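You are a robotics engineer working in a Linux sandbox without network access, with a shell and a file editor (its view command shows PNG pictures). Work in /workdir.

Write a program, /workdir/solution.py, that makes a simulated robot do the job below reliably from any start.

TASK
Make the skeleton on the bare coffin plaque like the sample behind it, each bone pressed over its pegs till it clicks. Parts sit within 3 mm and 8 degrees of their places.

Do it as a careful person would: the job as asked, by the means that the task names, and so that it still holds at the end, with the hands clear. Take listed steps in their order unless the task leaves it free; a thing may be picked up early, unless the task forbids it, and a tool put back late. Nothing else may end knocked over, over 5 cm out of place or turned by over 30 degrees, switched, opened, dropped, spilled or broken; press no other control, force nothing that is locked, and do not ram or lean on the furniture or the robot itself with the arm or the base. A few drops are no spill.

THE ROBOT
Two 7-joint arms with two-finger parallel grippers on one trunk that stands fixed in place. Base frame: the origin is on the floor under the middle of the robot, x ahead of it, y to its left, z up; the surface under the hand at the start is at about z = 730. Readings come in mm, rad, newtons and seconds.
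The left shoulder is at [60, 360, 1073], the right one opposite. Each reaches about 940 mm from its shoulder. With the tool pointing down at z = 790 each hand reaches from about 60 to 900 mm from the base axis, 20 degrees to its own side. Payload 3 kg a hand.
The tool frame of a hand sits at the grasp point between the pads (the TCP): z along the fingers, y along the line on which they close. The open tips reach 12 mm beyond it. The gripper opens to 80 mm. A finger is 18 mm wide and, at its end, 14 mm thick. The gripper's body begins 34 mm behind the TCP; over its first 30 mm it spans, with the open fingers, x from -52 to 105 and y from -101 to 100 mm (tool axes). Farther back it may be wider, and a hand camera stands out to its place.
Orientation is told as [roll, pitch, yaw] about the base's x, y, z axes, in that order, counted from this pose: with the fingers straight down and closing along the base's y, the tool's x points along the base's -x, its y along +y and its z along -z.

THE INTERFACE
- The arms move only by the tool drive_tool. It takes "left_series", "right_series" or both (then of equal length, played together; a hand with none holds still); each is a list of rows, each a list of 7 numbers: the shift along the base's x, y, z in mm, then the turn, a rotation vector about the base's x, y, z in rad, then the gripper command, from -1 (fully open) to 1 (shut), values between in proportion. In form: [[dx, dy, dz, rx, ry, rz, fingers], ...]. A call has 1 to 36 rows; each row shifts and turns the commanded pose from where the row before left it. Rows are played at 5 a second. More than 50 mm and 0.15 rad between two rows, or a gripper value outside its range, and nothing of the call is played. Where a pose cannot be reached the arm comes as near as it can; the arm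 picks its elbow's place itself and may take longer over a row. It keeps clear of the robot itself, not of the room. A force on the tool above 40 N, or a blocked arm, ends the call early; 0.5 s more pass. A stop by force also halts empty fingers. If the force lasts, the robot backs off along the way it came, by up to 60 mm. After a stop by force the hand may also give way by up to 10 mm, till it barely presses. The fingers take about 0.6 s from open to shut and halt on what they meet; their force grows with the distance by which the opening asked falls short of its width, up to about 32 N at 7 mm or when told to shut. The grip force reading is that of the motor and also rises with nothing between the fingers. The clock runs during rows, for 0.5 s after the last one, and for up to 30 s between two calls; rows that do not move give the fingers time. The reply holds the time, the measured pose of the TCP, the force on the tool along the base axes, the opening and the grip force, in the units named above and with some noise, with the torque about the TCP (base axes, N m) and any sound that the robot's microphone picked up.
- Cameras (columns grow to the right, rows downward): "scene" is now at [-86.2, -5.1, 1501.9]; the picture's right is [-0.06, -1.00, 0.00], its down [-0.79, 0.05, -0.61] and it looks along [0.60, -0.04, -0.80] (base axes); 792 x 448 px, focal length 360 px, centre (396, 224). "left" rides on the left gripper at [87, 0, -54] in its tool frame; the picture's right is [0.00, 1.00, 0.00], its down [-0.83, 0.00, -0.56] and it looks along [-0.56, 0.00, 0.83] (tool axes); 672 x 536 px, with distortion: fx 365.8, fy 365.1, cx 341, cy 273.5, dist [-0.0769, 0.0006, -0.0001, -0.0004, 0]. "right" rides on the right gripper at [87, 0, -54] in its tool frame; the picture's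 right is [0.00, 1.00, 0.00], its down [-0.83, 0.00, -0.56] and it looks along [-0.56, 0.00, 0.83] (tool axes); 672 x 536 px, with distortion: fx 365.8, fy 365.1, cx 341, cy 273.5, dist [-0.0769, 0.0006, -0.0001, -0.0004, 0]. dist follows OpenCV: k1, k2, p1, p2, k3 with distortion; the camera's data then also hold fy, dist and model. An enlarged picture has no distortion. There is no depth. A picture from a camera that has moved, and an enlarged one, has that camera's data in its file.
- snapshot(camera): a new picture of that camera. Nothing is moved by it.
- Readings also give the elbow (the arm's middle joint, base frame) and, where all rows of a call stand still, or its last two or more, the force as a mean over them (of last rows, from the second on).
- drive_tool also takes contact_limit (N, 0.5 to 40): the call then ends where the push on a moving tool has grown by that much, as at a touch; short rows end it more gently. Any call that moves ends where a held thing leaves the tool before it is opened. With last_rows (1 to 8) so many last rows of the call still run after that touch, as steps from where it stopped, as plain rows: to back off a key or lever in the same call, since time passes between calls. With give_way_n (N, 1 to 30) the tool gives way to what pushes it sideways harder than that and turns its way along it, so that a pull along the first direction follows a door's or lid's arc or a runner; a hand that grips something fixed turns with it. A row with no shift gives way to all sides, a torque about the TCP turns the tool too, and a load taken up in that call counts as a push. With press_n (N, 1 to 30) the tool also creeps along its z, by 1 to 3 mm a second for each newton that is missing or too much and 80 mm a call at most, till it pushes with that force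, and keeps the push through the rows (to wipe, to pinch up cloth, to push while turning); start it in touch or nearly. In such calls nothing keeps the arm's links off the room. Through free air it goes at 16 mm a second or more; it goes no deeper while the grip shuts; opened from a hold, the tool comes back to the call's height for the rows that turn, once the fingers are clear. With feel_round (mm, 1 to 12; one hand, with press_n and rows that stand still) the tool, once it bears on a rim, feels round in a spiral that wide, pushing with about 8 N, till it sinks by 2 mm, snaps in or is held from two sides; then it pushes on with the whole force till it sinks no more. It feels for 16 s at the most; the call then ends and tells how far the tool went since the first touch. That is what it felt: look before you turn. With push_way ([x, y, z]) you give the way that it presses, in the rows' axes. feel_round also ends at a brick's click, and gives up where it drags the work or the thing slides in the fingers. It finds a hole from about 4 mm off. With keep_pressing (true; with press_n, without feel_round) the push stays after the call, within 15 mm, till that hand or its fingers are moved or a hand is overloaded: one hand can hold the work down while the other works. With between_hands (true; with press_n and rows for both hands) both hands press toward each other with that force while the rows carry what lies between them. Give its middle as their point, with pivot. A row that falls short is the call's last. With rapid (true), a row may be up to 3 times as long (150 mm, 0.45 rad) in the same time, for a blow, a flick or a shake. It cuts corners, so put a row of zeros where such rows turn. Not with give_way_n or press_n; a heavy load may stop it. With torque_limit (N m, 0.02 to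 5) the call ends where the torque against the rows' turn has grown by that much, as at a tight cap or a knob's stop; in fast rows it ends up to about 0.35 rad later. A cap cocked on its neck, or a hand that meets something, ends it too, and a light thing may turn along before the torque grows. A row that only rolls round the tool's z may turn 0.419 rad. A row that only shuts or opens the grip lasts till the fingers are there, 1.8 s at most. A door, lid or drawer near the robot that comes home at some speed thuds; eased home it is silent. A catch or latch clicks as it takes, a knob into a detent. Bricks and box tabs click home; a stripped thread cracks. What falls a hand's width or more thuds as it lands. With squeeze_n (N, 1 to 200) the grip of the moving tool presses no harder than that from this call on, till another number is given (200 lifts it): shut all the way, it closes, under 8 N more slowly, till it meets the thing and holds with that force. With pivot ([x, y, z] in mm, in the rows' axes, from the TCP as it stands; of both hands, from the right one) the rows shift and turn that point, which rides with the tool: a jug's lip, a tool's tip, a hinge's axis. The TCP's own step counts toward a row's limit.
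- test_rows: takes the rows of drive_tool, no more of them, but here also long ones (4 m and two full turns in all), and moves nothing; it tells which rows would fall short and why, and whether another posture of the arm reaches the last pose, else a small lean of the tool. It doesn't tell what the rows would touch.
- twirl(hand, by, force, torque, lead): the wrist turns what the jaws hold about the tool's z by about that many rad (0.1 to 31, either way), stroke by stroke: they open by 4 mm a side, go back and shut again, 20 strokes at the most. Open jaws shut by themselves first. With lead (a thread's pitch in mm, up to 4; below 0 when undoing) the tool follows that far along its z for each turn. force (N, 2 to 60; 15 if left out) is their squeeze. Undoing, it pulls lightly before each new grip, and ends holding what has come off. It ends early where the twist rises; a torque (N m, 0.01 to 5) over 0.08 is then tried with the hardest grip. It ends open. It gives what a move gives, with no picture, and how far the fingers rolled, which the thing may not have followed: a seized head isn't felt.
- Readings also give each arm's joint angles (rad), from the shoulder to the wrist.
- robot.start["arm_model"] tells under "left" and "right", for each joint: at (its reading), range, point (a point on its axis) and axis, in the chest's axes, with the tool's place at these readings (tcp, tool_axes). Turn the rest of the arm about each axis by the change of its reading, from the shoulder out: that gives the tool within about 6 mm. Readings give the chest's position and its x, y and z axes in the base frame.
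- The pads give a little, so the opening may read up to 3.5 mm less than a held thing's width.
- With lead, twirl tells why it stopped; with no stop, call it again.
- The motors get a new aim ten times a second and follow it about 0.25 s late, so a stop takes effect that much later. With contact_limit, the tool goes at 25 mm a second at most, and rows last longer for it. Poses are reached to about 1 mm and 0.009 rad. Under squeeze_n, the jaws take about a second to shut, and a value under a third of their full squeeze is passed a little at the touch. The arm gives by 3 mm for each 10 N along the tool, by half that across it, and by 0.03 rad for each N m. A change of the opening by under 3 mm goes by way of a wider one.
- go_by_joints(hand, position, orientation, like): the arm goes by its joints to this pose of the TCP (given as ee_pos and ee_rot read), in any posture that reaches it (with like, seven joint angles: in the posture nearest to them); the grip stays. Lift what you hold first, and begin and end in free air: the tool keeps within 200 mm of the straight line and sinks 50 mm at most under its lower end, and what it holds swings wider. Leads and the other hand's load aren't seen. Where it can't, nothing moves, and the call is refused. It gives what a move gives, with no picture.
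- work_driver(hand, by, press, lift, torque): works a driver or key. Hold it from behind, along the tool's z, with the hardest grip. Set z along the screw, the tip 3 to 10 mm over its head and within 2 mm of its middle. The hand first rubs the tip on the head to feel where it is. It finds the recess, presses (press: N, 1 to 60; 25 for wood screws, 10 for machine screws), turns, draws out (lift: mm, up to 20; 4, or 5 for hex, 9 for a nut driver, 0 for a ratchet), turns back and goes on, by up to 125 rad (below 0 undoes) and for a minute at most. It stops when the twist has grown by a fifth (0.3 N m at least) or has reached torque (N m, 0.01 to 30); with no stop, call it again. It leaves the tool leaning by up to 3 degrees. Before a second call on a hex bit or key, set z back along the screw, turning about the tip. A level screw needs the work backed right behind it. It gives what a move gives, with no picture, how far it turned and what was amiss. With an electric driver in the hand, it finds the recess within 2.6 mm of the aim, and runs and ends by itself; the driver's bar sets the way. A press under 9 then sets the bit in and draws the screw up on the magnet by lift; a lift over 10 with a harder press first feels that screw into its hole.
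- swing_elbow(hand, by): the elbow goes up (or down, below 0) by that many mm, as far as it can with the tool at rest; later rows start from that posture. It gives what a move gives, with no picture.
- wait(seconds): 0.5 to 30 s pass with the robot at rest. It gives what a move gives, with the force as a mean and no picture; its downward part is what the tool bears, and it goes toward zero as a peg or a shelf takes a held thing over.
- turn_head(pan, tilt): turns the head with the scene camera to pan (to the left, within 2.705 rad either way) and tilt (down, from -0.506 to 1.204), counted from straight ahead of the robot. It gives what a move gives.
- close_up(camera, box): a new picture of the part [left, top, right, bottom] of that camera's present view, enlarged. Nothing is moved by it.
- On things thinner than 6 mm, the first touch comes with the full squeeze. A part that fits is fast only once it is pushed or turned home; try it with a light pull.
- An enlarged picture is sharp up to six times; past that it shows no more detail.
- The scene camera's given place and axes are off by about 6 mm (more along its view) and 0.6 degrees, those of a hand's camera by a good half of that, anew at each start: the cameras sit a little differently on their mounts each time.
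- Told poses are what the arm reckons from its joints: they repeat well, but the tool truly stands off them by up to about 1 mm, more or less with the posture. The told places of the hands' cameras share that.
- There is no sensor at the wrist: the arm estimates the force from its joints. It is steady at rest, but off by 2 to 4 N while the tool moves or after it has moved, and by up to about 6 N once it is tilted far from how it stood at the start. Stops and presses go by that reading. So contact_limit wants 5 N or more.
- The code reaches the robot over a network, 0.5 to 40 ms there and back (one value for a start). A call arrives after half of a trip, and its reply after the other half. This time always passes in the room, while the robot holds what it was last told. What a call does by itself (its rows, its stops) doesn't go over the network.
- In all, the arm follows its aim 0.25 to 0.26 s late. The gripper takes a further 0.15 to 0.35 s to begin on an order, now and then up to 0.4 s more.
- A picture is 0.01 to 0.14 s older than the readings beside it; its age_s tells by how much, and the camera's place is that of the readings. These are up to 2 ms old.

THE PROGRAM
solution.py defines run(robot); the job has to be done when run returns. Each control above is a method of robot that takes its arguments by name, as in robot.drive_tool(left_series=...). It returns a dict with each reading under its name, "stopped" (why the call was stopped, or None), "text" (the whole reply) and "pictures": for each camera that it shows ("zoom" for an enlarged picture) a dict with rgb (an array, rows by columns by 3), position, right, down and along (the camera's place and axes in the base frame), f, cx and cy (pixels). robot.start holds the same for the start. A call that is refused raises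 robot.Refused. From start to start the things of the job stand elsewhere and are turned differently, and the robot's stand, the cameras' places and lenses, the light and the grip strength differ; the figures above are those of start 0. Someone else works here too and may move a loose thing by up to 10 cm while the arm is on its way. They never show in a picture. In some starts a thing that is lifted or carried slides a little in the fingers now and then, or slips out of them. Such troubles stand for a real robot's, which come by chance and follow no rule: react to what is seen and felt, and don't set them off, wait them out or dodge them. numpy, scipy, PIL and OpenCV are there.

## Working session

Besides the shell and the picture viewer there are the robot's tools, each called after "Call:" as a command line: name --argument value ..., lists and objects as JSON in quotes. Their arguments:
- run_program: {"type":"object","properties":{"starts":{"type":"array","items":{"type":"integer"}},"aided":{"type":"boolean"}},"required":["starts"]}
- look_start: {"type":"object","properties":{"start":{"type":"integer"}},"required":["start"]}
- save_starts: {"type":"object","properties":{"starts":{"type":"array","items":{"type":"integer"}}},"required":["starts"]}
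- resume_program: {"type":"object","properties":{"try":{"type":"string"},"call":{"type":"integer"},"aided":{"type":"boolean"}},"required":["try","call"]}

Start 0 reads:
time: 0.0
left_ee_pos: [585.2, 137.2, 984.0]
left_ee_rot: [0.0, 0.0, 0.0]
left_force: [0.0, 0.0, 0.0]
left_ft_torque: [0.0, 0.0, 0.0]
left_finger_gap: 80.1
left_finger_force: 0.1
left_joint angles: [0.318, 0.166, 0.087, 2.093, -0.019, 0.885, 0.414]
left_elbow: [184.1, 312.2, 1371.1]
right_ee_pos: [541.8, -381.5, 978.0]
right_ee_rot: [0.0, 0.0, 0.002]
right_force: [0.0, 0.0, 0.0]
right_ft_torque: [0.0, 0.0, 0.0]
right_finger_gap: 80.1
right_finger_force: 0.0
right_joint angles: [-0.061, -0.066, 0.016, 2.409, 0.002, 0.799, -0.047]
right_elbow: [122.0, -362.1, 1393.8]
chest position: [-0.1, -0.0, 1072.9]
chest axes: [[1.0, 0.0004, 0.0], [-0.0004, 1.0, 0.0], [0.0, 0.0, 1.0]]
head pan, tilt: [-0.065, 0.92]
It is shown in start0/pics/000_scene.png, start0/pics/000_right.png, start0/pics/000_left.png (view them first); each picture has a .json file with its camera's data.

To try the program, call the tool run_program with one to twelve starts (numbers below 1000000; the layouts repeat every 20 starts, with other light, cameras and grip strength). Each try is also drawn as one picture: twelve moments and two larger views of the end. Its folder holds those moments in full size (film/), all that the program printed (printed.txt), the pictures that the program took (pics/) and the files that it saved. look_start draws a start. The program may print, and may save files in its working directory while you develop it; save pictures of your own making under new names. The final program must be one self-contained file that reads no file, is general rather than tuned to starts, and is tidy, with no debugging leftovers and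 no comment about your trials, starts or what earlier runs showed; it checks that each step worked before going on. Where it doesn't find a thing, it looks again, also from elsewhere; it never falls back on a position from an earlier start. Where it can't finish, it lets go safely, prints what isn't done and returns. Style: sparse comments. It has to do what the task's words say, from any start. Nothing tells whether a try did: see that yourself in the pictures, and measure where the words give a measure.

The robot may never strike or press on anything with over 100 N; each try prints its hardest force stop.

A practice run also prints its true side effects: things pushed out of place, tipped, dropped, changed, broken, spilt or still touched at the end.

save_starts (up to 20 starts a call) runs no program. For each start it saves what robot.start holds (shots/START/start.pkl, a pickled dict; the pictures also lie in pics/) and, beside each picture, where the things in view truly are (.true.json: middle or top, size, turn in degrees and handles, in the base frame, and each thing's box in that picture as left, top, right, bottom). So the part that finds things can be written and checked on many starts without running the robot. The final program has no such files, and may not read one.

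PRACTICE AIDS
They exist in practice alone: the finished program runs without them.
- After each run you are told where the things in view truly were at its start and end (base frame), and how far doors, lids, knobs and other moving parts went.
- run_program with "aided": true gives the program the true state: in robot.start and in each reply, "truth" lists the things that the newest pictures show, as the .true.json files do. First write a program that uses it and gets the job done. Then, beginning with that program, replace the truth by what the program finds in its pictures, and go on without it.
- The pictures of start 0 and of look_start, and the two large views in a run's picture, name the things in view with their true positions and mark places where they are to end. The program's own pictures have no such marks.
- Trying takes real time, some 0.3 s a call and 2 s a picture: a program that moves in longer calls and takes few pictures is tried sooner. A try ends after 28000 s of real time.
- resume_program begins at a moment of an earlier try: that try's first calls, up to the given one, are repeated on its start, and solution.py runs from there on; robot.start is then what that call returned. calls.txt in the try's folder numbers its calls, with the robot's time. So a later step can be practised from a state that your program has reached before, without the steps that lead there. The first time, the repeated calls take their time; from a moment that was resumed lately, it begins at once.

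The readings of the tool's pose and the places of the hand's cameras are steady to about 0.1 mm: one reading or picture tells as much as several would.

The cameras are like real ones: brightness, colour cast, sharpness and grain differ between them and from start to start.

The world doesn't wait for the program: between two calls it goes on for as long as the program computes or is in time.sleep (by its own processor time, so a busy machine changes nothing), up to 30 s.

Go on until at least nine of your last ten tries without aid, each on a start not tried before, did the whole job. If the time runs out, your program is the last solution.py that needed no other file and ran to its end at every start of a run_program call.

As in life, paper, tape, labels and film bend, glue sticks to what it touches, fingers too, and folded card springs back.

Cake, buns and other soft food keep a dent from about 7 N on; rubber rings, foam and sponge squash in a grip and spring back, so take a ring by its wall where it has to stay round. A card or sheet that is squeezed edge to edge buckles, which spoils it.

```bash
cd /workdir; ls -laR . | head -50; cat start0/pics/*.json
```

```text
.:
total 16
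drwxr-xr-x  4 agent agent 4096 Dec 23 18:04 .
drwxr-xr-x 22 root  root  4096 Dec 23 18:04 ..
drwxr-xr-x  2 agent agent 4096 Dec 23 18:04 pics
drwxr-xr-x  3 agent agent 4096 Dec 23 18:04 start0

./pics:
total 8
drwxr-xr-x 2 agent agent 4096 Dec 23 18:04 .
drwxr-xr-x 4 agent agent 4096 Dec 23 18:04 ..

./start0:
total 12
drwxr-xr-x 3 agent agent 4096 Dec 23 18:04 .
drwxr-xr-x 4 agent agent 4096 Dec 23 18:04 ..
drwxr-xr-x 2 agent agent 4096 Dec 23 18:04 pics

./start0/pics:
total 1408
drwxr-xr-x 2 agent agent   4096 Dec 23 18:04 .
drwxr-xr-x 3 agent agent   4096 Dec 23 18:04 ..
-rw-r--r-- 1 agent agent    271 Jan  1  1970 000_left.json
-rw-r--r-- 1 agent agent 529723 Jan  1  1970 000_left.png
-rw-r--r-- 1 agent agent    274 Jan  1  1970 000_right.json
-rw-r--r-- 1 agent agent 385195 Jan  1  1970 000_right.png
-rw-r--r-- 1 agent agent    195 Jan  1  1970 000_scene.json
-rw-r--r-- 1 agent agent 496248 Jan  1  1970 000_scene.png
{"position": [498.7, 137.7, 1037.6], "right": [-0.0006, 1.0, 0.001], "down": [0.827, -0.0001, 0.5622], "along": [0.5622, 0.0012, -0.827], "f": 365.8, "cx": 341.0, "cy": 273.5, "fy": 365.1, "dist": [-0.0769, 0.0006, -0.0001, -0.0004, 0], "model": "radial", "age_s": 0.026}{"position": [454.2, -380.9, 1031.8], "right": [-0.0022, 1.0, 0.0004], "down": [0.8267, 0.0016, 0.5626], "along": [0.5626, 0.0016, -0.8267], "f": 365.8, "cx": 341.0, "cy": 273.5, "fy": 365.1, "dist": [-0.0769, 0.0006, -0.0001, -0.0004, 0], "model": "radial", "age_s": 0.028}{"position": [-86.2, -5.1, 1501.9], "right": [-0.0639, -0.998, 0.0], "down": [-0.7937, 0.0508, -0.6062], "along": [0.6049, -0.0387, -0.7953], "f": 359.9, "cx": 396.0, "cy": 224.0, "age_s": 0.035}
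```

View /workdir/start0/pics/000_scene.png

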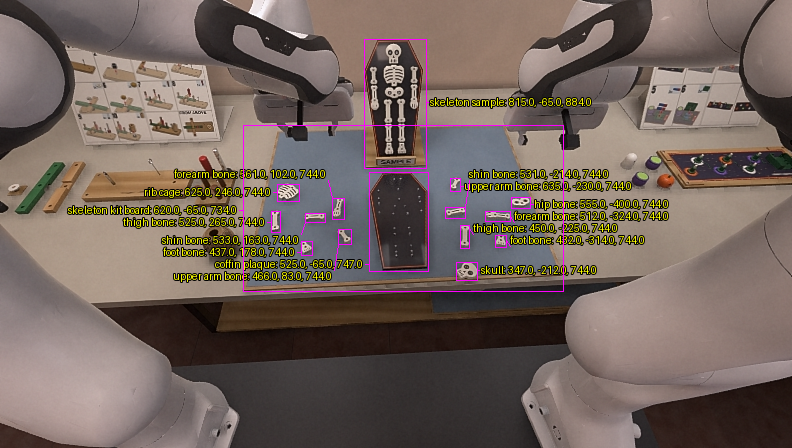

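View /workdir/start0/pics/000_right.png

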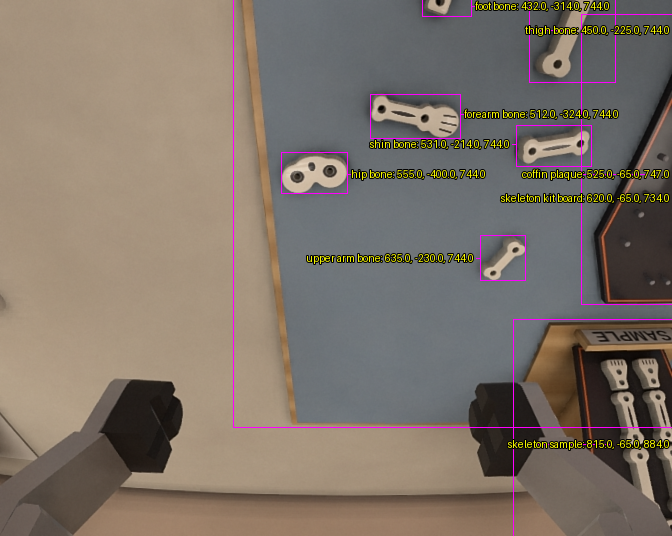

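View /workdir/start0/pics/000_left.png

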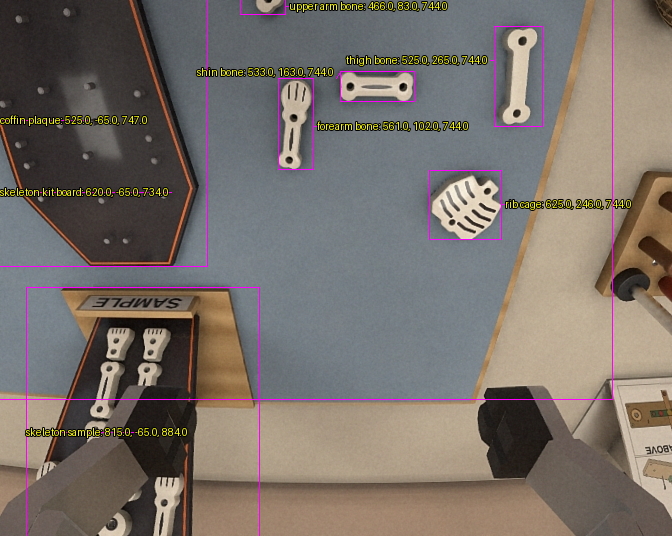

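Call:
save_starts --starts '[0,1,2,3,4,5,6,7,8,9,10,11,12,13,14,15,16,17,18,19]'

```text
shots/0: start.pkl, pics/000_scene.true.json, pics/000_right.true.json, pics/000_left.true.json
shots/1: start.pkl, pics/000_scene.true.json, pics/000_right.true.json, pics/000_left.true.json
shots/2: start.pkl, pics/000_scene.true.json, pics/000_right.true.json, pics/000_left.true.json
shots/3: start.pkl, pics/000_scene.true.json, pics/000_right.true.json, pics/000_left.true.json
shots/4: start.pkl, pics/000_scene.true.json, pics/000_right.true.json, pics/000_left.true.json
shots/5: start.pkl, pics/000_scene.true.json, pics/000_right.true.json, pics/000_left.true.json
shots/6: start.pkl, pics/000_scene.true.json, pics/000_right.true.json, pics/000_left.true.json
shots/7: start.pkl, pics/000_scene.true.json, pics/000_right.true.json, pics/000_left.true.json
shots/8: start.pkl, pics/000_scene.true.json, pics/000_right.true.json, pics/000_left.true.json
shots/9: start.pkl, pics/000_scene.true.json, pics/000_right.true.json, pics/000_left.true.json
shots/10: start.pkl, pics/000_scene.true.json, pics/000_right.true.json, pics/000_left.true.json
shots/11: start.pkl, pics/000_scene.true.json, pics/000_right.true.json, pics/000_left.true.json
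shots/12: start.pkl, pics/000_scene.true.json, pics/000_right.true.json, pics/000_left.true.json
shots/13: start.pkl, pics/000_scene.true.json, pics/000_right.true.json, pics/000_left.true.json
shots/14: start.pkl, pics/000_scene.true.json, pics/000_right.true.json, pics/000_left.true.json
shots/15: start.pkl, pics/000_scene.true.json, pics/000_right.true.json, pics/000_left.true.json
shots/16: start.pkl, pics/000_scene.true.json, pics/000_right.true.json, pics/000_left.true.json
shots/17: start.pkl, pics/000_scene.true.json, pics/000_right.true.json, pics/000_left.true.json
shots/18: start.pkl, pics/000_scene.true.json, pics/000_right.true.json, pics/000_left.true.json
shots/19: start.pkl, pics/000_scene.true.json, pics/000_right.true.json, pics/000_left.true.json
```

```bash
cd /workdir; ls -R shots | head -30; cat shots/0/pics/*scene*.true.json; nproc; free -g; python3 -c "import cv2, scipy, numpy; print(cv2.__version__, scipy.__version__, numpy.__version__)"; pip list 2>/dev/null
```

```text
shots:
0
1
10
11
12
13
14
15
16
17
18
19
2
3
4
5
6
7
8
9

shots/0:
pics
start.pkl

shots/0/pics:
000_left.json
000_left.png
000_left.true.json
{"time_s": 0.0, "things": [{"name": "coffin plaque", "centre": [525.0, -65.0, 747.0], "size": [164.0, 324.0, 16.0], "yaw": -90.0, "tilt": 0, "foot_top_z": [739.0, 755.0], "box": [369, 172, 428, 271]}, {"name": "skull", "centre": [347.0, -212.0, 744.0], "size": [42.0, 47.0, 11.0], "yaw": -159.0, "tilt": 0, "foot_top_z": [739.0, 750.0], "box": [456, 262, 477, 280]}, {"name": "rib cage", "centre": [625.0, 246.0, 744.0], "size": [56.0, 54.0, 11.0], "yaw": -131.0, "tilt": 0, "foot_top_z": [739.0, 750.0], "box": [277, 184, 299, 201]}, {"name": "hip bone", "centre": [555.0, -400.0, 744.0], "size": [52.0, 28.0, 11.0], "yaw": -80.0, "tilt": 0, "foot_top_z":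 [739.0, 750.0], "box": [511, 197, 530, 208]}, {"name": "upper arm bone", "centre": [466.0, 83.0, 744.0], "size": [19.0, 43.0, 11.0], "yaw": 122.0, "tilt": 0, "foot_top_z": [739.0, 750.0], "box": [338, 229, 351, 244]}, {"name": "upper arm bone", "centre": [635.0, -230.0, 744.0], "size": [19.0, 43.0, 11.0], "yaw": -120.0, "tilt": 0, "foot_top_z": [739.0, 750.0], "box": [450, 178, 460, 191]}, {"name": "forearm bone", "centre": [561.0, 102.0, 744.0], "size": [22.0, 65.0, 11.0], "yaw": -100.0, "tilt": 0, "foot_top_z": [739.0, 750.0], "box": [332, 198, 344, 219]}, {"name": "forearm bone", "centre": [512.0, -324.0, 744.0], "size": [22.0, 65.0, 11.0], "yaw": 170.0, "tilt": 0, "foot_top_z": [739.0, 750.0], "box": [485, 211, 510, 221]}, {"name": "thigh bone", "centre": [525.0, 265.0, 744.0], "size": [22.0, 64.0, 11.0], "yaw": -82.0, "tilt": 0, "foot_top_z": [739.0, 750.0], "box": [271, 211, 280, 232]}, {"name": "thigh bone", "centre": [450.0, -225.0, 744.0], "size": [22.0, 64.0, 11.0], "yaw": -102.0, "tilt": 0, "foot_top_z": [739.0, 750.0], "box": [460, 225, 469, 248]}, {"name": "shin bone", "centre": [533.0, 163.0, 744.0], "size": [20.0, 52.0, 11.0], "yaw": 0.0, "tilt": 0, "foot_top_z": [739.0, 750.0], "box": [305, 213, 325, 222]}, {"name": "shin bone", "centre": [531.0, -214.0, 744.0], "size": [20.0, 52.0, 11.0], "yaw": 11.0, "tilt": 0, "foot_top_z": [739.0, 750.0], "box": [445, 207, 465, 218]}, {"name": "foot bone", "centre": [437.0, 178.0, 744.0], "size": [24.0, 31.0, 11.0], "yaw": -60.0, "tilt": 0, "foot_top_z": [739.0, 750.0], "box": [301, 241, 312, 255]}, {"name": "foot bone", "centre": [432.0, -314.0, 744.0], "size": [24.0, 31.0, 11.0], "yaw": -105.0, "tilt": 0, "foot_top_z": [739.0, 750.0], "box": [495, 235, 506, 247]}, {"name": "skeleton kit board", "centre": [620.0, -65.0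, 734.0], "size": [760.0, 580.0, 9.0], "yaw": -90.0, "tilt": 0, "foot_top_z": [730.0, 739.0], "box": [243, 125, 563, 291]}, {"name": "skeleton sample", "centre": [815.0, -65.0, 884.0], "size": [180.0, 195.0, 291.0], "yaw": -90.0, "tilt": 0, "foot_top_z": [739.0, 1030.0], "box": [364, 39, 426, 168]}]}2
               total        used        free      shared  buff/cache   available
Mem:               3           0           3           0           0           3
Swap:              0           0           0
4.12.0 1.16.1 2.3.5
```

```bash
cd /workdir; cat > /tmp/a.py <<'E'
import pickle, json, numpy as np
s=pickle.load(open('shots/0/start.pkl','rb'))
for k,v in s.items():
    if k=='pictures':
        for c,p in v.items():
            print(c,{a:(b.shape if a=='rgb' else b) for a,b in p.items()})
    else: print(k,repr(v))
for i in range(20):
    t=json.load(open(f'shots/{i}/pics/000_scene.true.json'))
    s=pickle.load(open(f'shots/{i}/start.pkl','rb'))
    print(i, s['left_ee_pos'], s['right_ee_pos'], s.get('head pan, tilt'), s['pictures']['scene']['f'],s['pictures']['left']['f'],s['pictures']['right']['f'])
    for th in t['things']:
        print('   ',th['name'],th['centre'],th['size'],th['yaw'],th['tilt'], [k for k in th if k not in('name','centre','size','yaw','tilt','foot_top_z','box')]) if (i<3 or 'bone' not in th['name']) else None
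E
python3 /tmp/a.py
```

```text
stopped None
text 'time: 0.0\nleft_ee_pos: [585.2, 137.2, 984.0]\nleft_ee_rot: [0.0, 0.0, 0.0]\nleft_force: [0.0, 0.0, 0.0]\nleft_ft_torque: [0.0, 0.0, 0.0]\nleft_finger_gap: 80.1\nleft_finger_force: 0.1\nleft_joint angles: [0.318, 0.166, 0.087, 2.093, -0.019, 0.885, 0.414]\nleft_elbow: [184.1, 312.2, 1371.1]\nright_ee_pos: [541.8, -381.5, 978.0]\nright_ee_rot: [0.0, 0.0, 0.002]\nright_force: [0.0, 0.0, 0.0]\nright_ft_torque: [0.0, 0.0, 0.0]\nright_finger_gap: 80.1\nright_finger_force: 0.0\nright_joint angles: [-0.061, -0.066, 0.016, 2.409, 0.002, 0.799, -0.047]\nright_elbow: [122.0, -362.1, 1393.8]\nchest position: [-0.1, -0.0, 1072.9]\nchest axes: [[1.0, 0.0004, 0.0], [-0.0004, 1.0, 0.0], [0.0, 0.0, 1.0]]\nhead pan, tilt: [-0.065, 0.92]'
time 0.0
left_ee_pos [585.2, 137.2, 984.0]
left_ee_rot [0.0, 0.0, 0.0]
left_force [0.0, 0.0, 0.0]
left_ft_torque [0.0, 0.0, 0.0]
left_finger_gap 80.1
left_finger_force 0.1
left_joint angles [0.318, 0.166, 0.087, 2.093, -0.019, 0.885, 0.414]
left_elbow [184.1, 312.2, 1371.1]
right_ee_pos [541.8, -381.5, 978.0]
right_ee_rot [0.0, 0.0, 0.002]
right_force [0.0, 0.0, 0.0]
right_ft_torque [0.0, 0.0, 0.0]
right_finger_gap 80.1
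right_finger_force 0.0
right_joint angles [-0.061, -0.066, 0.016, 2.409, 0.002, 0.799, -0.047]
right_elbow [122.0, -362.1, 1393.8]
chest position [-0.1, -0.0, 1072.9]
chest axes [[1.0, 0.0004, 0.0], [-0.0004, 1.0, 0.0], [0.0, 0.0, 1.0]]
head pan, tilt [-0.065, 0.92]
scene {'position': array([ -86.2,   -5.1, 1501.9]), 'right': array([-0.0639, -0.998 ,  0.    ]), 'down': array([-0.7937,  0.0508, -0.6062]), 'along': array([ 0.6049, -0.0387, -0.7953]), 'f': 359.9, 'cx': 396.0, 'cy': 224.0, 'age_s': 0.035, 'rgb': (448, 792, 3)}
right {'position': array([ 454.2, -380.9, 1031.8]), 'right': array([-2.2e-03,  1.0e+00,  4.0e-04]), 'down': array([0.8267, 0.0016, 0.5626]), 'along': array([ 0.5626,  0.0016, -0.8267]), 'f': 365.8, 'cx': 341.0, 'cy': 273.5, 'fy': 365.1, 'dist': array([-0.0769,  0.0006, -0.0001, -0.0004,  0.    ]), 'model': 'radial', 'age_s': 0.028, 'rgb': (536, 672, 3)}
left {'position': array([ 498.7,  137.7, 1037.6]), 'right': array([-6.e-04,  1.e+00,  1.e-03]), 'down': array([ 8.270e-01, -1.000e-04,  5.622e-01]), 'along': array([ 0.5622,  0.0012, -0.827 ]), 'f': 365.8, 'cx': 341.0, 'cy': 273.5, 'fy': 365.1, 'dist': array([-0.0769,  0.0006, -0.0001, -0.0004,  0.    ]), 'model': 'radial', 'age_s': 0.026, 'rgb': (536, 672, 3)}
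arm_model {'left': {'at': [0.31695, 0.16668, 0.08692, 2.09213, -0.01885, 0.88418, 0.41452], 'range': [[-2.86234, 2.86234], [-1.72788, 1.72788], [-2.86234, 2.86234], [0.10472, 3.03687], [-2.86234, 2.86234], [-0.57596, 3.12414], [-3.64774, 2.07694]], 'point': [[60.0, 360.0, 0.0], [60.0, 360.0, 0.0], [109.8, 343.7, 311.6], [184.6, 311.6, 298.0], [504.8, 172.4, 118.2], [504.8, 172.4, 118.2], [585.3, 137.0, 11.1]], 'axis': [[0.0, 0.0, -1.0], [0.3117, 0.9502, 0.0], [-0.1576, 0.0517, -0.9862], [0.3918, 0.9199, -0.0144], [-0.7076, 0.3113, 0.6344], [0.4028, 0.9153, 0.0002], [0.0004, -0.0004, 1.0]], 'slides': [False, False, False, False, False, False, False], 'tcp': [585.3, 137.0, -88.9], 'tool_axes': [[-1.0, 0.0001, 0.0004], [0.0001, 1.0, 0.0004], [-0.0004, 0.0004, -1.0]]}, 'right': {'at': [-0.06126, -0.06632, 0.01641, 2.40873, 0.0014, 0.79901, -0.04712], 'range': [[-2.86234, 2.86234], [-1.72788, 1.72788], [-2.86234, 2.86234], [0.10472, 3.03687], [-2.86234, 2.86234], [-0.57596, 3.12414], [-3.64774, 2.07694]], 'point': [[60.0, -360.0, 0.0], [60.0, -360.0, 0.0], [39.1, -358.7, 315.3], [121.4, -362.4, 320.8], [453.8, -377.5, 112.1], [453.8, -377.5, 112.1], [541.7, -381.6, 5.1]], 'axis': [[0.0, 0.0, 1.0], [0.0613, 0.9981, 0.0], [-0.0661, 0.0041, 0.9978], [0.0448, 0.999, -0.0011], [0.716, -0.0329, -0.6973], [0.0458, 0.999, -0.0001], [0.0001, -0.0001, -1.0]], 'slides': [False, False, False, False, False, False, False], 'tcp': [541.7, -381.6, -94.9], 'tool_axes': [[-1.0, -0.0014, -0.0001], [-0.0014, 1.0, -0.0001], [0.0001, -0.0001, -1.0]]}}
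0 [585.2, 137.2, 984.0] [541.8, -381.5, 978.0] [-0.065, 0.92] 359.9 365.8 365.8
    coffin plaque [525.0, -65.0, 747.0] [164.0, 324.0, 16.0] -90.0 0 []
    skull [347.0, -212.0, 744.0] [42.0, 47.0, 11.0] -159.0 0 []
    rib cage [625.0, 246.0, 744.0] [56.0, 54.0, 11.0] -131.0 0 []
    hip bone [555.0, -400.0, 744.0] [52.0, 28.0, 11.0] -80.0 0 []
    upper arm bone [466.0, 83.0, 744.0] [19.0, 43.0, 11.0] 122.0 0 []
    upper arm bone [635.0, -230.0, 744.0] [19.0, 43.0, 11.0] -120.0 0 []
    forearm bone [561.0, 102.0, 744.0] [22.0, 65.0, 11.0] -100.0 0 []
    forearm bone [512.0, -324.0, 744.0] [22.0, 65.0, 11.0] 170.0 0 []
    thigh bone [525.0, 265.0, 744.0] [22.0, 64.0, 11.0] -82.0 0 []
    thigh bone [450.0, -225.0, 744.0] [22.0, 64.0, 11.0] -102.0 0 []
    shin bone [533.0, 163.0, 744.0] [20.0, 52.0, 11.0] 0.0 0 []
    shin bone [531.0, -214.0, 744.0] [20.0, 52.0, 11.0] 11.0 0 []
    foot bone [437.0, 178.0, 744.0] [24.0, 31.0, 11.0] -60.0 0 []
    foot bone [432.0, -314.0, 744.0] [24.0, 31.0, 11.0] -105.0 0 []
    skeleton kit board [620.0, -65.0, 734.0] [760.0, 580.0, 9.0] -90.0 0 []
    skeleton sample [815.0, -65.0, 884.0] [180.0, 195.0, 291.0] -90.0 0 []
1 [489.5, 220.1, 1063.7] [592.6, -299.1, 1033.1] [-0.077, 0.869] 327.2 365.8 365.8
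    coffin plaque [575.0, -15.0, 747.0] [164.0, 324.0, 16.0] -90.0 0 []
    skull [717.0, -280.0, 744.0] [42.0, 47.0, 11.0] -20.0 0 []
    rib cage [678.0, 345.0, 744.0] [56.0, 54.0, 11.0] -116.0 0 []
    hip bone [625.0, -343.0, 744.0] [52.0, 28.0, 11.0] 40.0 0 []
    upper arm bone [500.0, 145.0, 744.0] [19.0, 43.0, 11.0] -75.0 0 []
    upper arm bone [703.0, -183.0, 744.0] [19.0, 43.0, 11.0] -96.0 0 []
    forearm bone [611.0, 152.0, 744.0] [22.0, 65.0, 11.0] -100.0 0 []
    forearm bone [566.0, -268.0, 744.0] [22.0, 65.0, 11.0] -70.0 0 []
    thigh bone [575.0, 315.0, 744.0] [22.0, 64.0, 11.0] -82.0 0 []
    thigh bone [502.0, -194.0, 744.0] [22.0, 64.0, 11.0] -102.0 0 []
    shin bone [575.0, 230.0, 744.0] [20.0, 52.0, 11.0] -115.0 0 []
    shin bone [605.0, -172.0, 744.0] [20.0, 52.0, 11.0] 131.0 0 []
    foot bone [487.0, 229.0, 744.0] [24.0, 31.0, 11.0] -60.0 0 []
    foot bone [461.0, -257.0, 744.0] [24.0, 31.0, 11.0] 165.0 0 []
    ball of twine [533.0, 446.0, 766.0] [74.0, 74.0, 72.0] -107.0 0 []
    skeleton kit board [670.0, -15.0, 734.0] [760.0, 580.0, 9.0] -90.0 0 []
2 [637.6, 229.6, 1063.4] [437.7, -289.5, 1078.7] None 615.4 365.8 365.8
    coffin plaque [625.0, -65.0, 747.0] [164.0, 324.0, 16.0] -90.0 0 []
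    skull [483.0, -376.0, 744.0] [42.0, 47.0, 11.0] -152.0 0 []
    rib cage [510.0, 252.0, 744.0] [56.0, 54.0, 11.0] 97.0 0 []
    hip bone [655.0, -400.0, 744.0] [52.0, 28.0, 11.0] -80.0 0 []
    upper arm bone [531.0, 90.0, 744.0] [19.0, 43.0, 11.0] 122.0 0 []
    upper arm bone [735.0, -230.0, 744.0] [19.0, 43.0, 11.0] -120.0 0 []
    forearm bone [661.0, 102.0, 744.0] [22.0, 65.0, 11.0] -100.0 0 []
    forearm bone [616.0, -318.0, 744.0] [22.0, 65.0, 11.0] -70.0 0 []
    thigh bone [625.0, 265.0, 744.0] [22.0, 64.0, 11.0] -82.0 0 []
    thigh bone [550.0, -225.0, 744.0] [22.0, 64.0, 11.0] -102.0 0 []
    shin bone [625.0, 180.0, 744.0] [20.0, 52.0, 11.0] -115.0 0 []
    shin bone [641.0, -250.0, 744.0] [20.0, 52.0, 11.0] -13.0 0 []
    foot bone [537.0, 179.0, 744.0] [24.0, 31.0, 11.0] -60.0 0 []
    foot bone [532.0, -314.0, 744.0] [24.0, 31.0, 11.0] -105.0 0 []
    ball of twine [583.0, 394.0, 766.0] [74.0, 74.0, 72.0] -77.0 0 []
    winding peg [715.0, 428.0, 761.0] [18.0, 18.0, 57.0] -90.0 0 []
3 [555.9, 262.4, 1035.7] [524.9, -279.4, 997.1] [-0.063, 0.843] 302.8 365.8 365.8
    coffin plaque [625.0, -15.0, 747.0] [164.0, 324.0, 16.0] -90.0 0 []
    skull [822.0, -285.0, 744.0] [42.0, 47.0, 11.0] -106.0 0 []
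    rib cage [741.0, 262.0, 744.0] [56.0, 54.0, 11.0] -159.0 0 []
    ball of twine [623.0, 448.0, 766.0] [74.0, 74.0, 72.0] -64.0 0 []
    winding peg [715.0, 478.0, 761.0] [18.0, 18.0, 57.0] -90.0 0 []
4 [595.3, 301.0, 1007.6] [470.4, -207.6, 1037.0] None 615.4 365.8 365.8
    coffin plaque [525.0, 35.0, 747.0] [164.0, 324.0, 16.0] -90.0 0 []
    skull [372.0, -293.0, 744.0] [42.0, 47.0, 11.0] -99.0 0 []
    rib cage [421.0, 352.0, 744.0] [56.0, 54.0, 11.0] 29.0 0 []
    ball of twine [509.0, 494.0, 766.0] [74.0, 74.0, 72.0] -68.0 0 []
    winding peg [615.0, 528.0, 761.0] [18.0, 18.0, 57.0] -90.0 0 []
5 [515.3, 112.5, 998.4] [506.4, -368.2, 1024.2] [-0.049, 0.822] 298.9 365.8 365.8
    coffin plaque [625.0, -65.0, 747.0] [164.0, 324.0, 16.0] -90.0 0 []
    skull [566.0, -426.0, 744.0] [42.0, 47.0, 11.0] 31.0 0 []
    rib cage [753.0, 291.0, 744.0] [56.0, 54.0, 11.0] -165.0 0 []
    skeleton kit board [720.0, -65.0, 734.0] [760.0, 580.0, 9.0] -90.0 0 []
    ball of twine [563.0, 412.0, 766.0] [74.0, 74.0, 72.0] -100.0 0 []
6 [575.5, 221.5, 1044.1] [570.5, -318.3, 982.7] None 615.4 365.8 365.8
    coffin plaque [525.0, -15.0, 747.0] [164.0, 324.0, 16.0] -90.0 0 []
    skull [644.0, -342.0, 744.0] [42.0, 47.0, 11.0] -44.0 0 []
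    rib cage [358.0, 285.0, 744.0] [56.0, 54.0, 11.0] 87.0 0 []
    ball of twine [490.0, 458.0, 766.0] [74.0, 74.0, 72.0] -93.0 0 []
    winding peg [615.0, 478.0, 761.0] [18.0, 18.0, 57.0] -90.0 0 []
7 [538.3, 314.9, 1054.1] [574.3, -188.7, 1067.0] [0.155, 0.792] 344.2 365.8 365.8
    coffin plaque [725.0, 135.0, 747.0] [164.0, 324.0, 16.0] -90.0 0 []
    skull [904.0, -152.0, 744.0] [42.0, 47.0, 11.0] 143.0 0 []
    rib cage [813.0, 423.0, 744.0] [56.0, 54.0, 11.0] 28.0 0 []
    ball of twine [683.0, 601.0, 766.0] [74.0, 74.0, 72.0] -89.0 0 []
8 [538.4, 257.6, 985.6] [522.3, -193.6, 985.4] None 586.1 365.8 365.8
    coffin plaque [625.0, 85.0, 747.0] [164.0, 324.0, 16.0] -90.0 0 []
    skull [561.0, -264.0, 744.0] [42.0, 47.0, 11.0] -155.0 0 []
    rib cage [754.0, 357.0, 744.0] [56.0, 54.0, 11.0] 36.0 0 []
    skeleton kit board [720.0, 85.0, 734.0] [760.0, 580.0, 9.0] -90.0 0 []
    ball of twine [604.0, 537.0, 766.0] [74.0, 74.0, 72.0] -74.0 0 []
9 [590.3, 359.6, 986.8] [533.0, -144.1, 1083.5] None 615.4 365.8 365.8
    coffin plaque [675.0, 85.0, 747.0] [164.0, 324.0, 16.0] -90.0 0 []
    skull [741.0, -147.0, 744.0] [42.0, 47.0, 11.0] 91.0 0 []
    rib cage [882.0, 312.0, 744.0] [56.0, 54.0, 11.0] 29.0 0 []
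    ball of twine [666.0, 520.0, 766.0] [74.0, 74.0, 72.0] -90.0 0 []
    winding peg [765.0, 578.0, 761.0] [18.0, 18.0, 57.0] -90.0 0 []
10 [578.9, 136.4, 1009.9] [613.3, -283.7, 1031.9] None 615.4 365.8 365.8
    coffin plaque [686.0, -67.0, 747.0] [164.0, 324.0, 16.0] -90.0 0 []
    skull [637.0, -429.0, 744.0] [42.0, 47.0, 11.0] -54.0 0 []
    rib cage [811.0, 131.0, 744.0] [56.0, 54.0, 11.0] 83.0 0 []
    ball of twine [610.0, 394.0, 766.0] [74.0, 74.0, 72.0] -73.0 0 []
    skeleton kit board [781.0, -68.0, 734.0] [760.0, 580.0, 9.0] -90.0 0 []
11 [459.2, 228.6, 1059.7] [546.3, -171.6, 1022.4] [-0.003, 0.923] 320.3 365.8 365.8
    coffin plaque [525.0, 35.0, 747.0] [164.0, 324.0, 16.0] -90.0 0 []
    skull [471.0, -288.0, 744.0] [42.0, 47.0, 11.0] 175.0 0 []
    rib cage [365.0, 268.0, 744.0] [56.0, 54.0, 11.0] -115.0 0 []
    skeleton kit board [620.0, 35.0, 734.0] [760.0, 580.0, 9.0] -90.0 0 []
    skeleton sample [815.0, 35.0, 884.0] [180.0, 195.0, 291.0] -90.0 0 []
12 [505.4, 170.6, 1038.1] [597.6, -218.8, 990.3] [0.045, 0.904] 313.0 365.8 365.8
    coffin plaque [525.0, -15.0, 747.0] [164.0, 324.0, 16.0] -90.0 0 []
    skull [466.0, -352.0, 744.0] [42.0, 47.0, 11.0] 48.0 0 []
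    rib cage [672.0, 151.0, 744.0] [56.0, 54.0, 11.0] 68.0 0 []
    skeleton kit board [620.0, -15.0, 734.0] [760.0, 580.0, 9.0] -90.0 0 []
    skeleton sample [815.0, -15.0, 884.0] [180.0, 195.0, 291.0] -90.0 0 []
13 [555.5, 208.7, 1072.8] [492.1, -181.1, 1003.8] [0.045, 0.89] 318.0 365.8 365.8
    coffin plaque [525.0, 35.0, 747.0] [164.0, 324.0, 16.0] -90.0 0 []
    skull [709.0, -227.0, 744.0] [42.0, 47.0, 11.0] -76.0 0 []
    rib cage [692.0, 329.0, 744.0] [56.0, 54.0, 11.0] 79.0 0 []
    skeleton kit board [620.0, 35.0, 734.0] [760.0, 580.0, 9.0] -90.0 0 []
    skeleton sample [815.0, 35.0, 884.0] [180.0, 195.0, 291.0] -90.0 0 []
14 [663.2, 171.1, 1001.3] [588.6, -294.4, 1076.5] None 615.4 365.8 365.8
    coffin plaque [575.0, -65.0, 747.0] [164.0, 324.0, 16.0] -90.0 0 []
    skull [483.0, -383.0, 744.0] [42.0, 47.0, 11.0] -34.0 0 []
    rib cage [720.0, 280.0, 744.0] [56.0, 54.0, 11.0] 95.0 0 []
    ball of twine [549.0, 397.0, 766.0] [74.0, 74.0, 72.0] -106.0 0 []
    winding peg [665.0, 428.0, 761.0] [18.0, 18.0, 57.0] -90.0 0 []
15 [639.0, 271.3, 1012.0] [627.1, -289.5, 985.2] [-0.047, 0.817] 313.1 365.8 365.8
    coffin plaque [715.0, 26.0, 747.0] [164.0, 324.0, 16.0] -90.0 0 []
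    skull [855.0, -232.0, 744.0] [42.0, 47.0, 11.0] -134.0 0 []
    rib cage [891.0, 262.0, 744.0] [56.0, 54.0, 11.0] 103.0 0 []
    ball of twine [735.0, 497.0, 766.0] [74.0, 74.0, 72.0] -84.0 0 []
    winding peg [815.0, 528.0, 761.0] [18.0, 18.0, 57.0] -90.0 0 []
16 [600.1, 295.2, 1031.5] [531.0, -258.6, 1074.0] None 615.4 365.8 365.8
    coffin plaque [625.0, 35.0, 747.0] [164.0, 324.0, 16.0] -90.0 0 []
    skull [760.0, -277.0, 744.0] [42.0, 47.0, 11.0] 23.0 0 []
    rib cage [761.0, 345.0, 744.0] [56.0, 54.0, 11.0] 59.0 0 []
    ball of twine [639.0, 513.0, 766.0] [74.0, 74.0, 72.0] -114.0 0 []
    winding peg [715.0, 528.0, 761.0] [18.0, 18.0, 57.0] -90.0 0 []
17 [638.2, 208.9, 1040.9] [455.2, -238.5, 1024.5] None 615.4 365.8 365.8
    coffin plaque [632.0, -17.0, 747.0] [164.0, 324.0, 16.0] -90.0 0 []
    skull [742.0, -380.0, 744.0] [42.0, 47.0, 11.0] 96.0 0 []
    rib cage [790.0, 152.0, 744.0] [56.0, 54.0, 11.0] 129.0 0 []
    ball of twine [586.0, 433.0, 766.0] [74.0, 74.0, 72.0] -66.0 0 []
    skeleton kit board [727.0, -16.0, 734.0] [760.0, 580.0, 9.0] -90.0 0 []
18 [617.8, 253.5, 1068.1] [569.2, -198.5, 983.3] [-0.002, 0.848] 294.8 365.8 365.8
    coffin plaque [575.0, 35.0, 747.0] [164.0, 324.0, 16.0] -90.0 0 []
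    skull [555.0, -390.0, 735.0] [42.0, 47.0, 11.0] 154.0 0 []
    rib cage [771.0, 226.0, 744.0] [56.0, 54.0, 11.0] -142.0 0 []
    skeleton kit board [670.0, 35.0, 734.0] [760.0, 580.0, 9.0] -90.0 0 []
    winding peg [665.0, 528.0, 761.0] [18.0, 18.0, 57.0] -90.0 0 []
19 [600.5, 328.2, 1057.3] [638.2, -148.9, 1041.8] None 615.4 365.8 365.8
    coffin plaque [675.0, 85.0, 747.0] [164.0, 324.0, 16.0] -90.0 0 []
    skull [863.0, -154.0, 744.0] [42.0, 47.0, 11.0] -115.0 0 []
    rib cage [803.0, 438.0, 744.0] [56.0, 54.0, 11.0] -52.0 0 []
    ball of twine [611.0, 540.0, 766.0] [74.0, 74.0, 72.0] -121.0 0 []
    skeleton kit board [770.0, 85.0, 734.0] [760.0, 580.0, 9.0] -90.0 0 []
```

```bash
cd /workdir; mkdir -p /tmp/v; cat > /tmp/b.py <<'E'
import cv2, numpy as np
for g in range(2):
    ims=[]
    for i in range(g*10,g*10+10):
        im=cv2.imread(f'shots/{i}/pics/000_scene.png')[10:330,150:650]
        cv2.putText(im,str(i),(5,20),0,0.7,(0,255,255),2)
        ims.append(im)
    ims+= [ims[0]*0]*2
    cv2.imwrite(f'/tmp/v/m{g}.png',np.vstack([np.hstack(ims[r*3:r*3+3]) for r in range(4)]))
E
python3 /tmp/b.py
```

```text
(no output)
```

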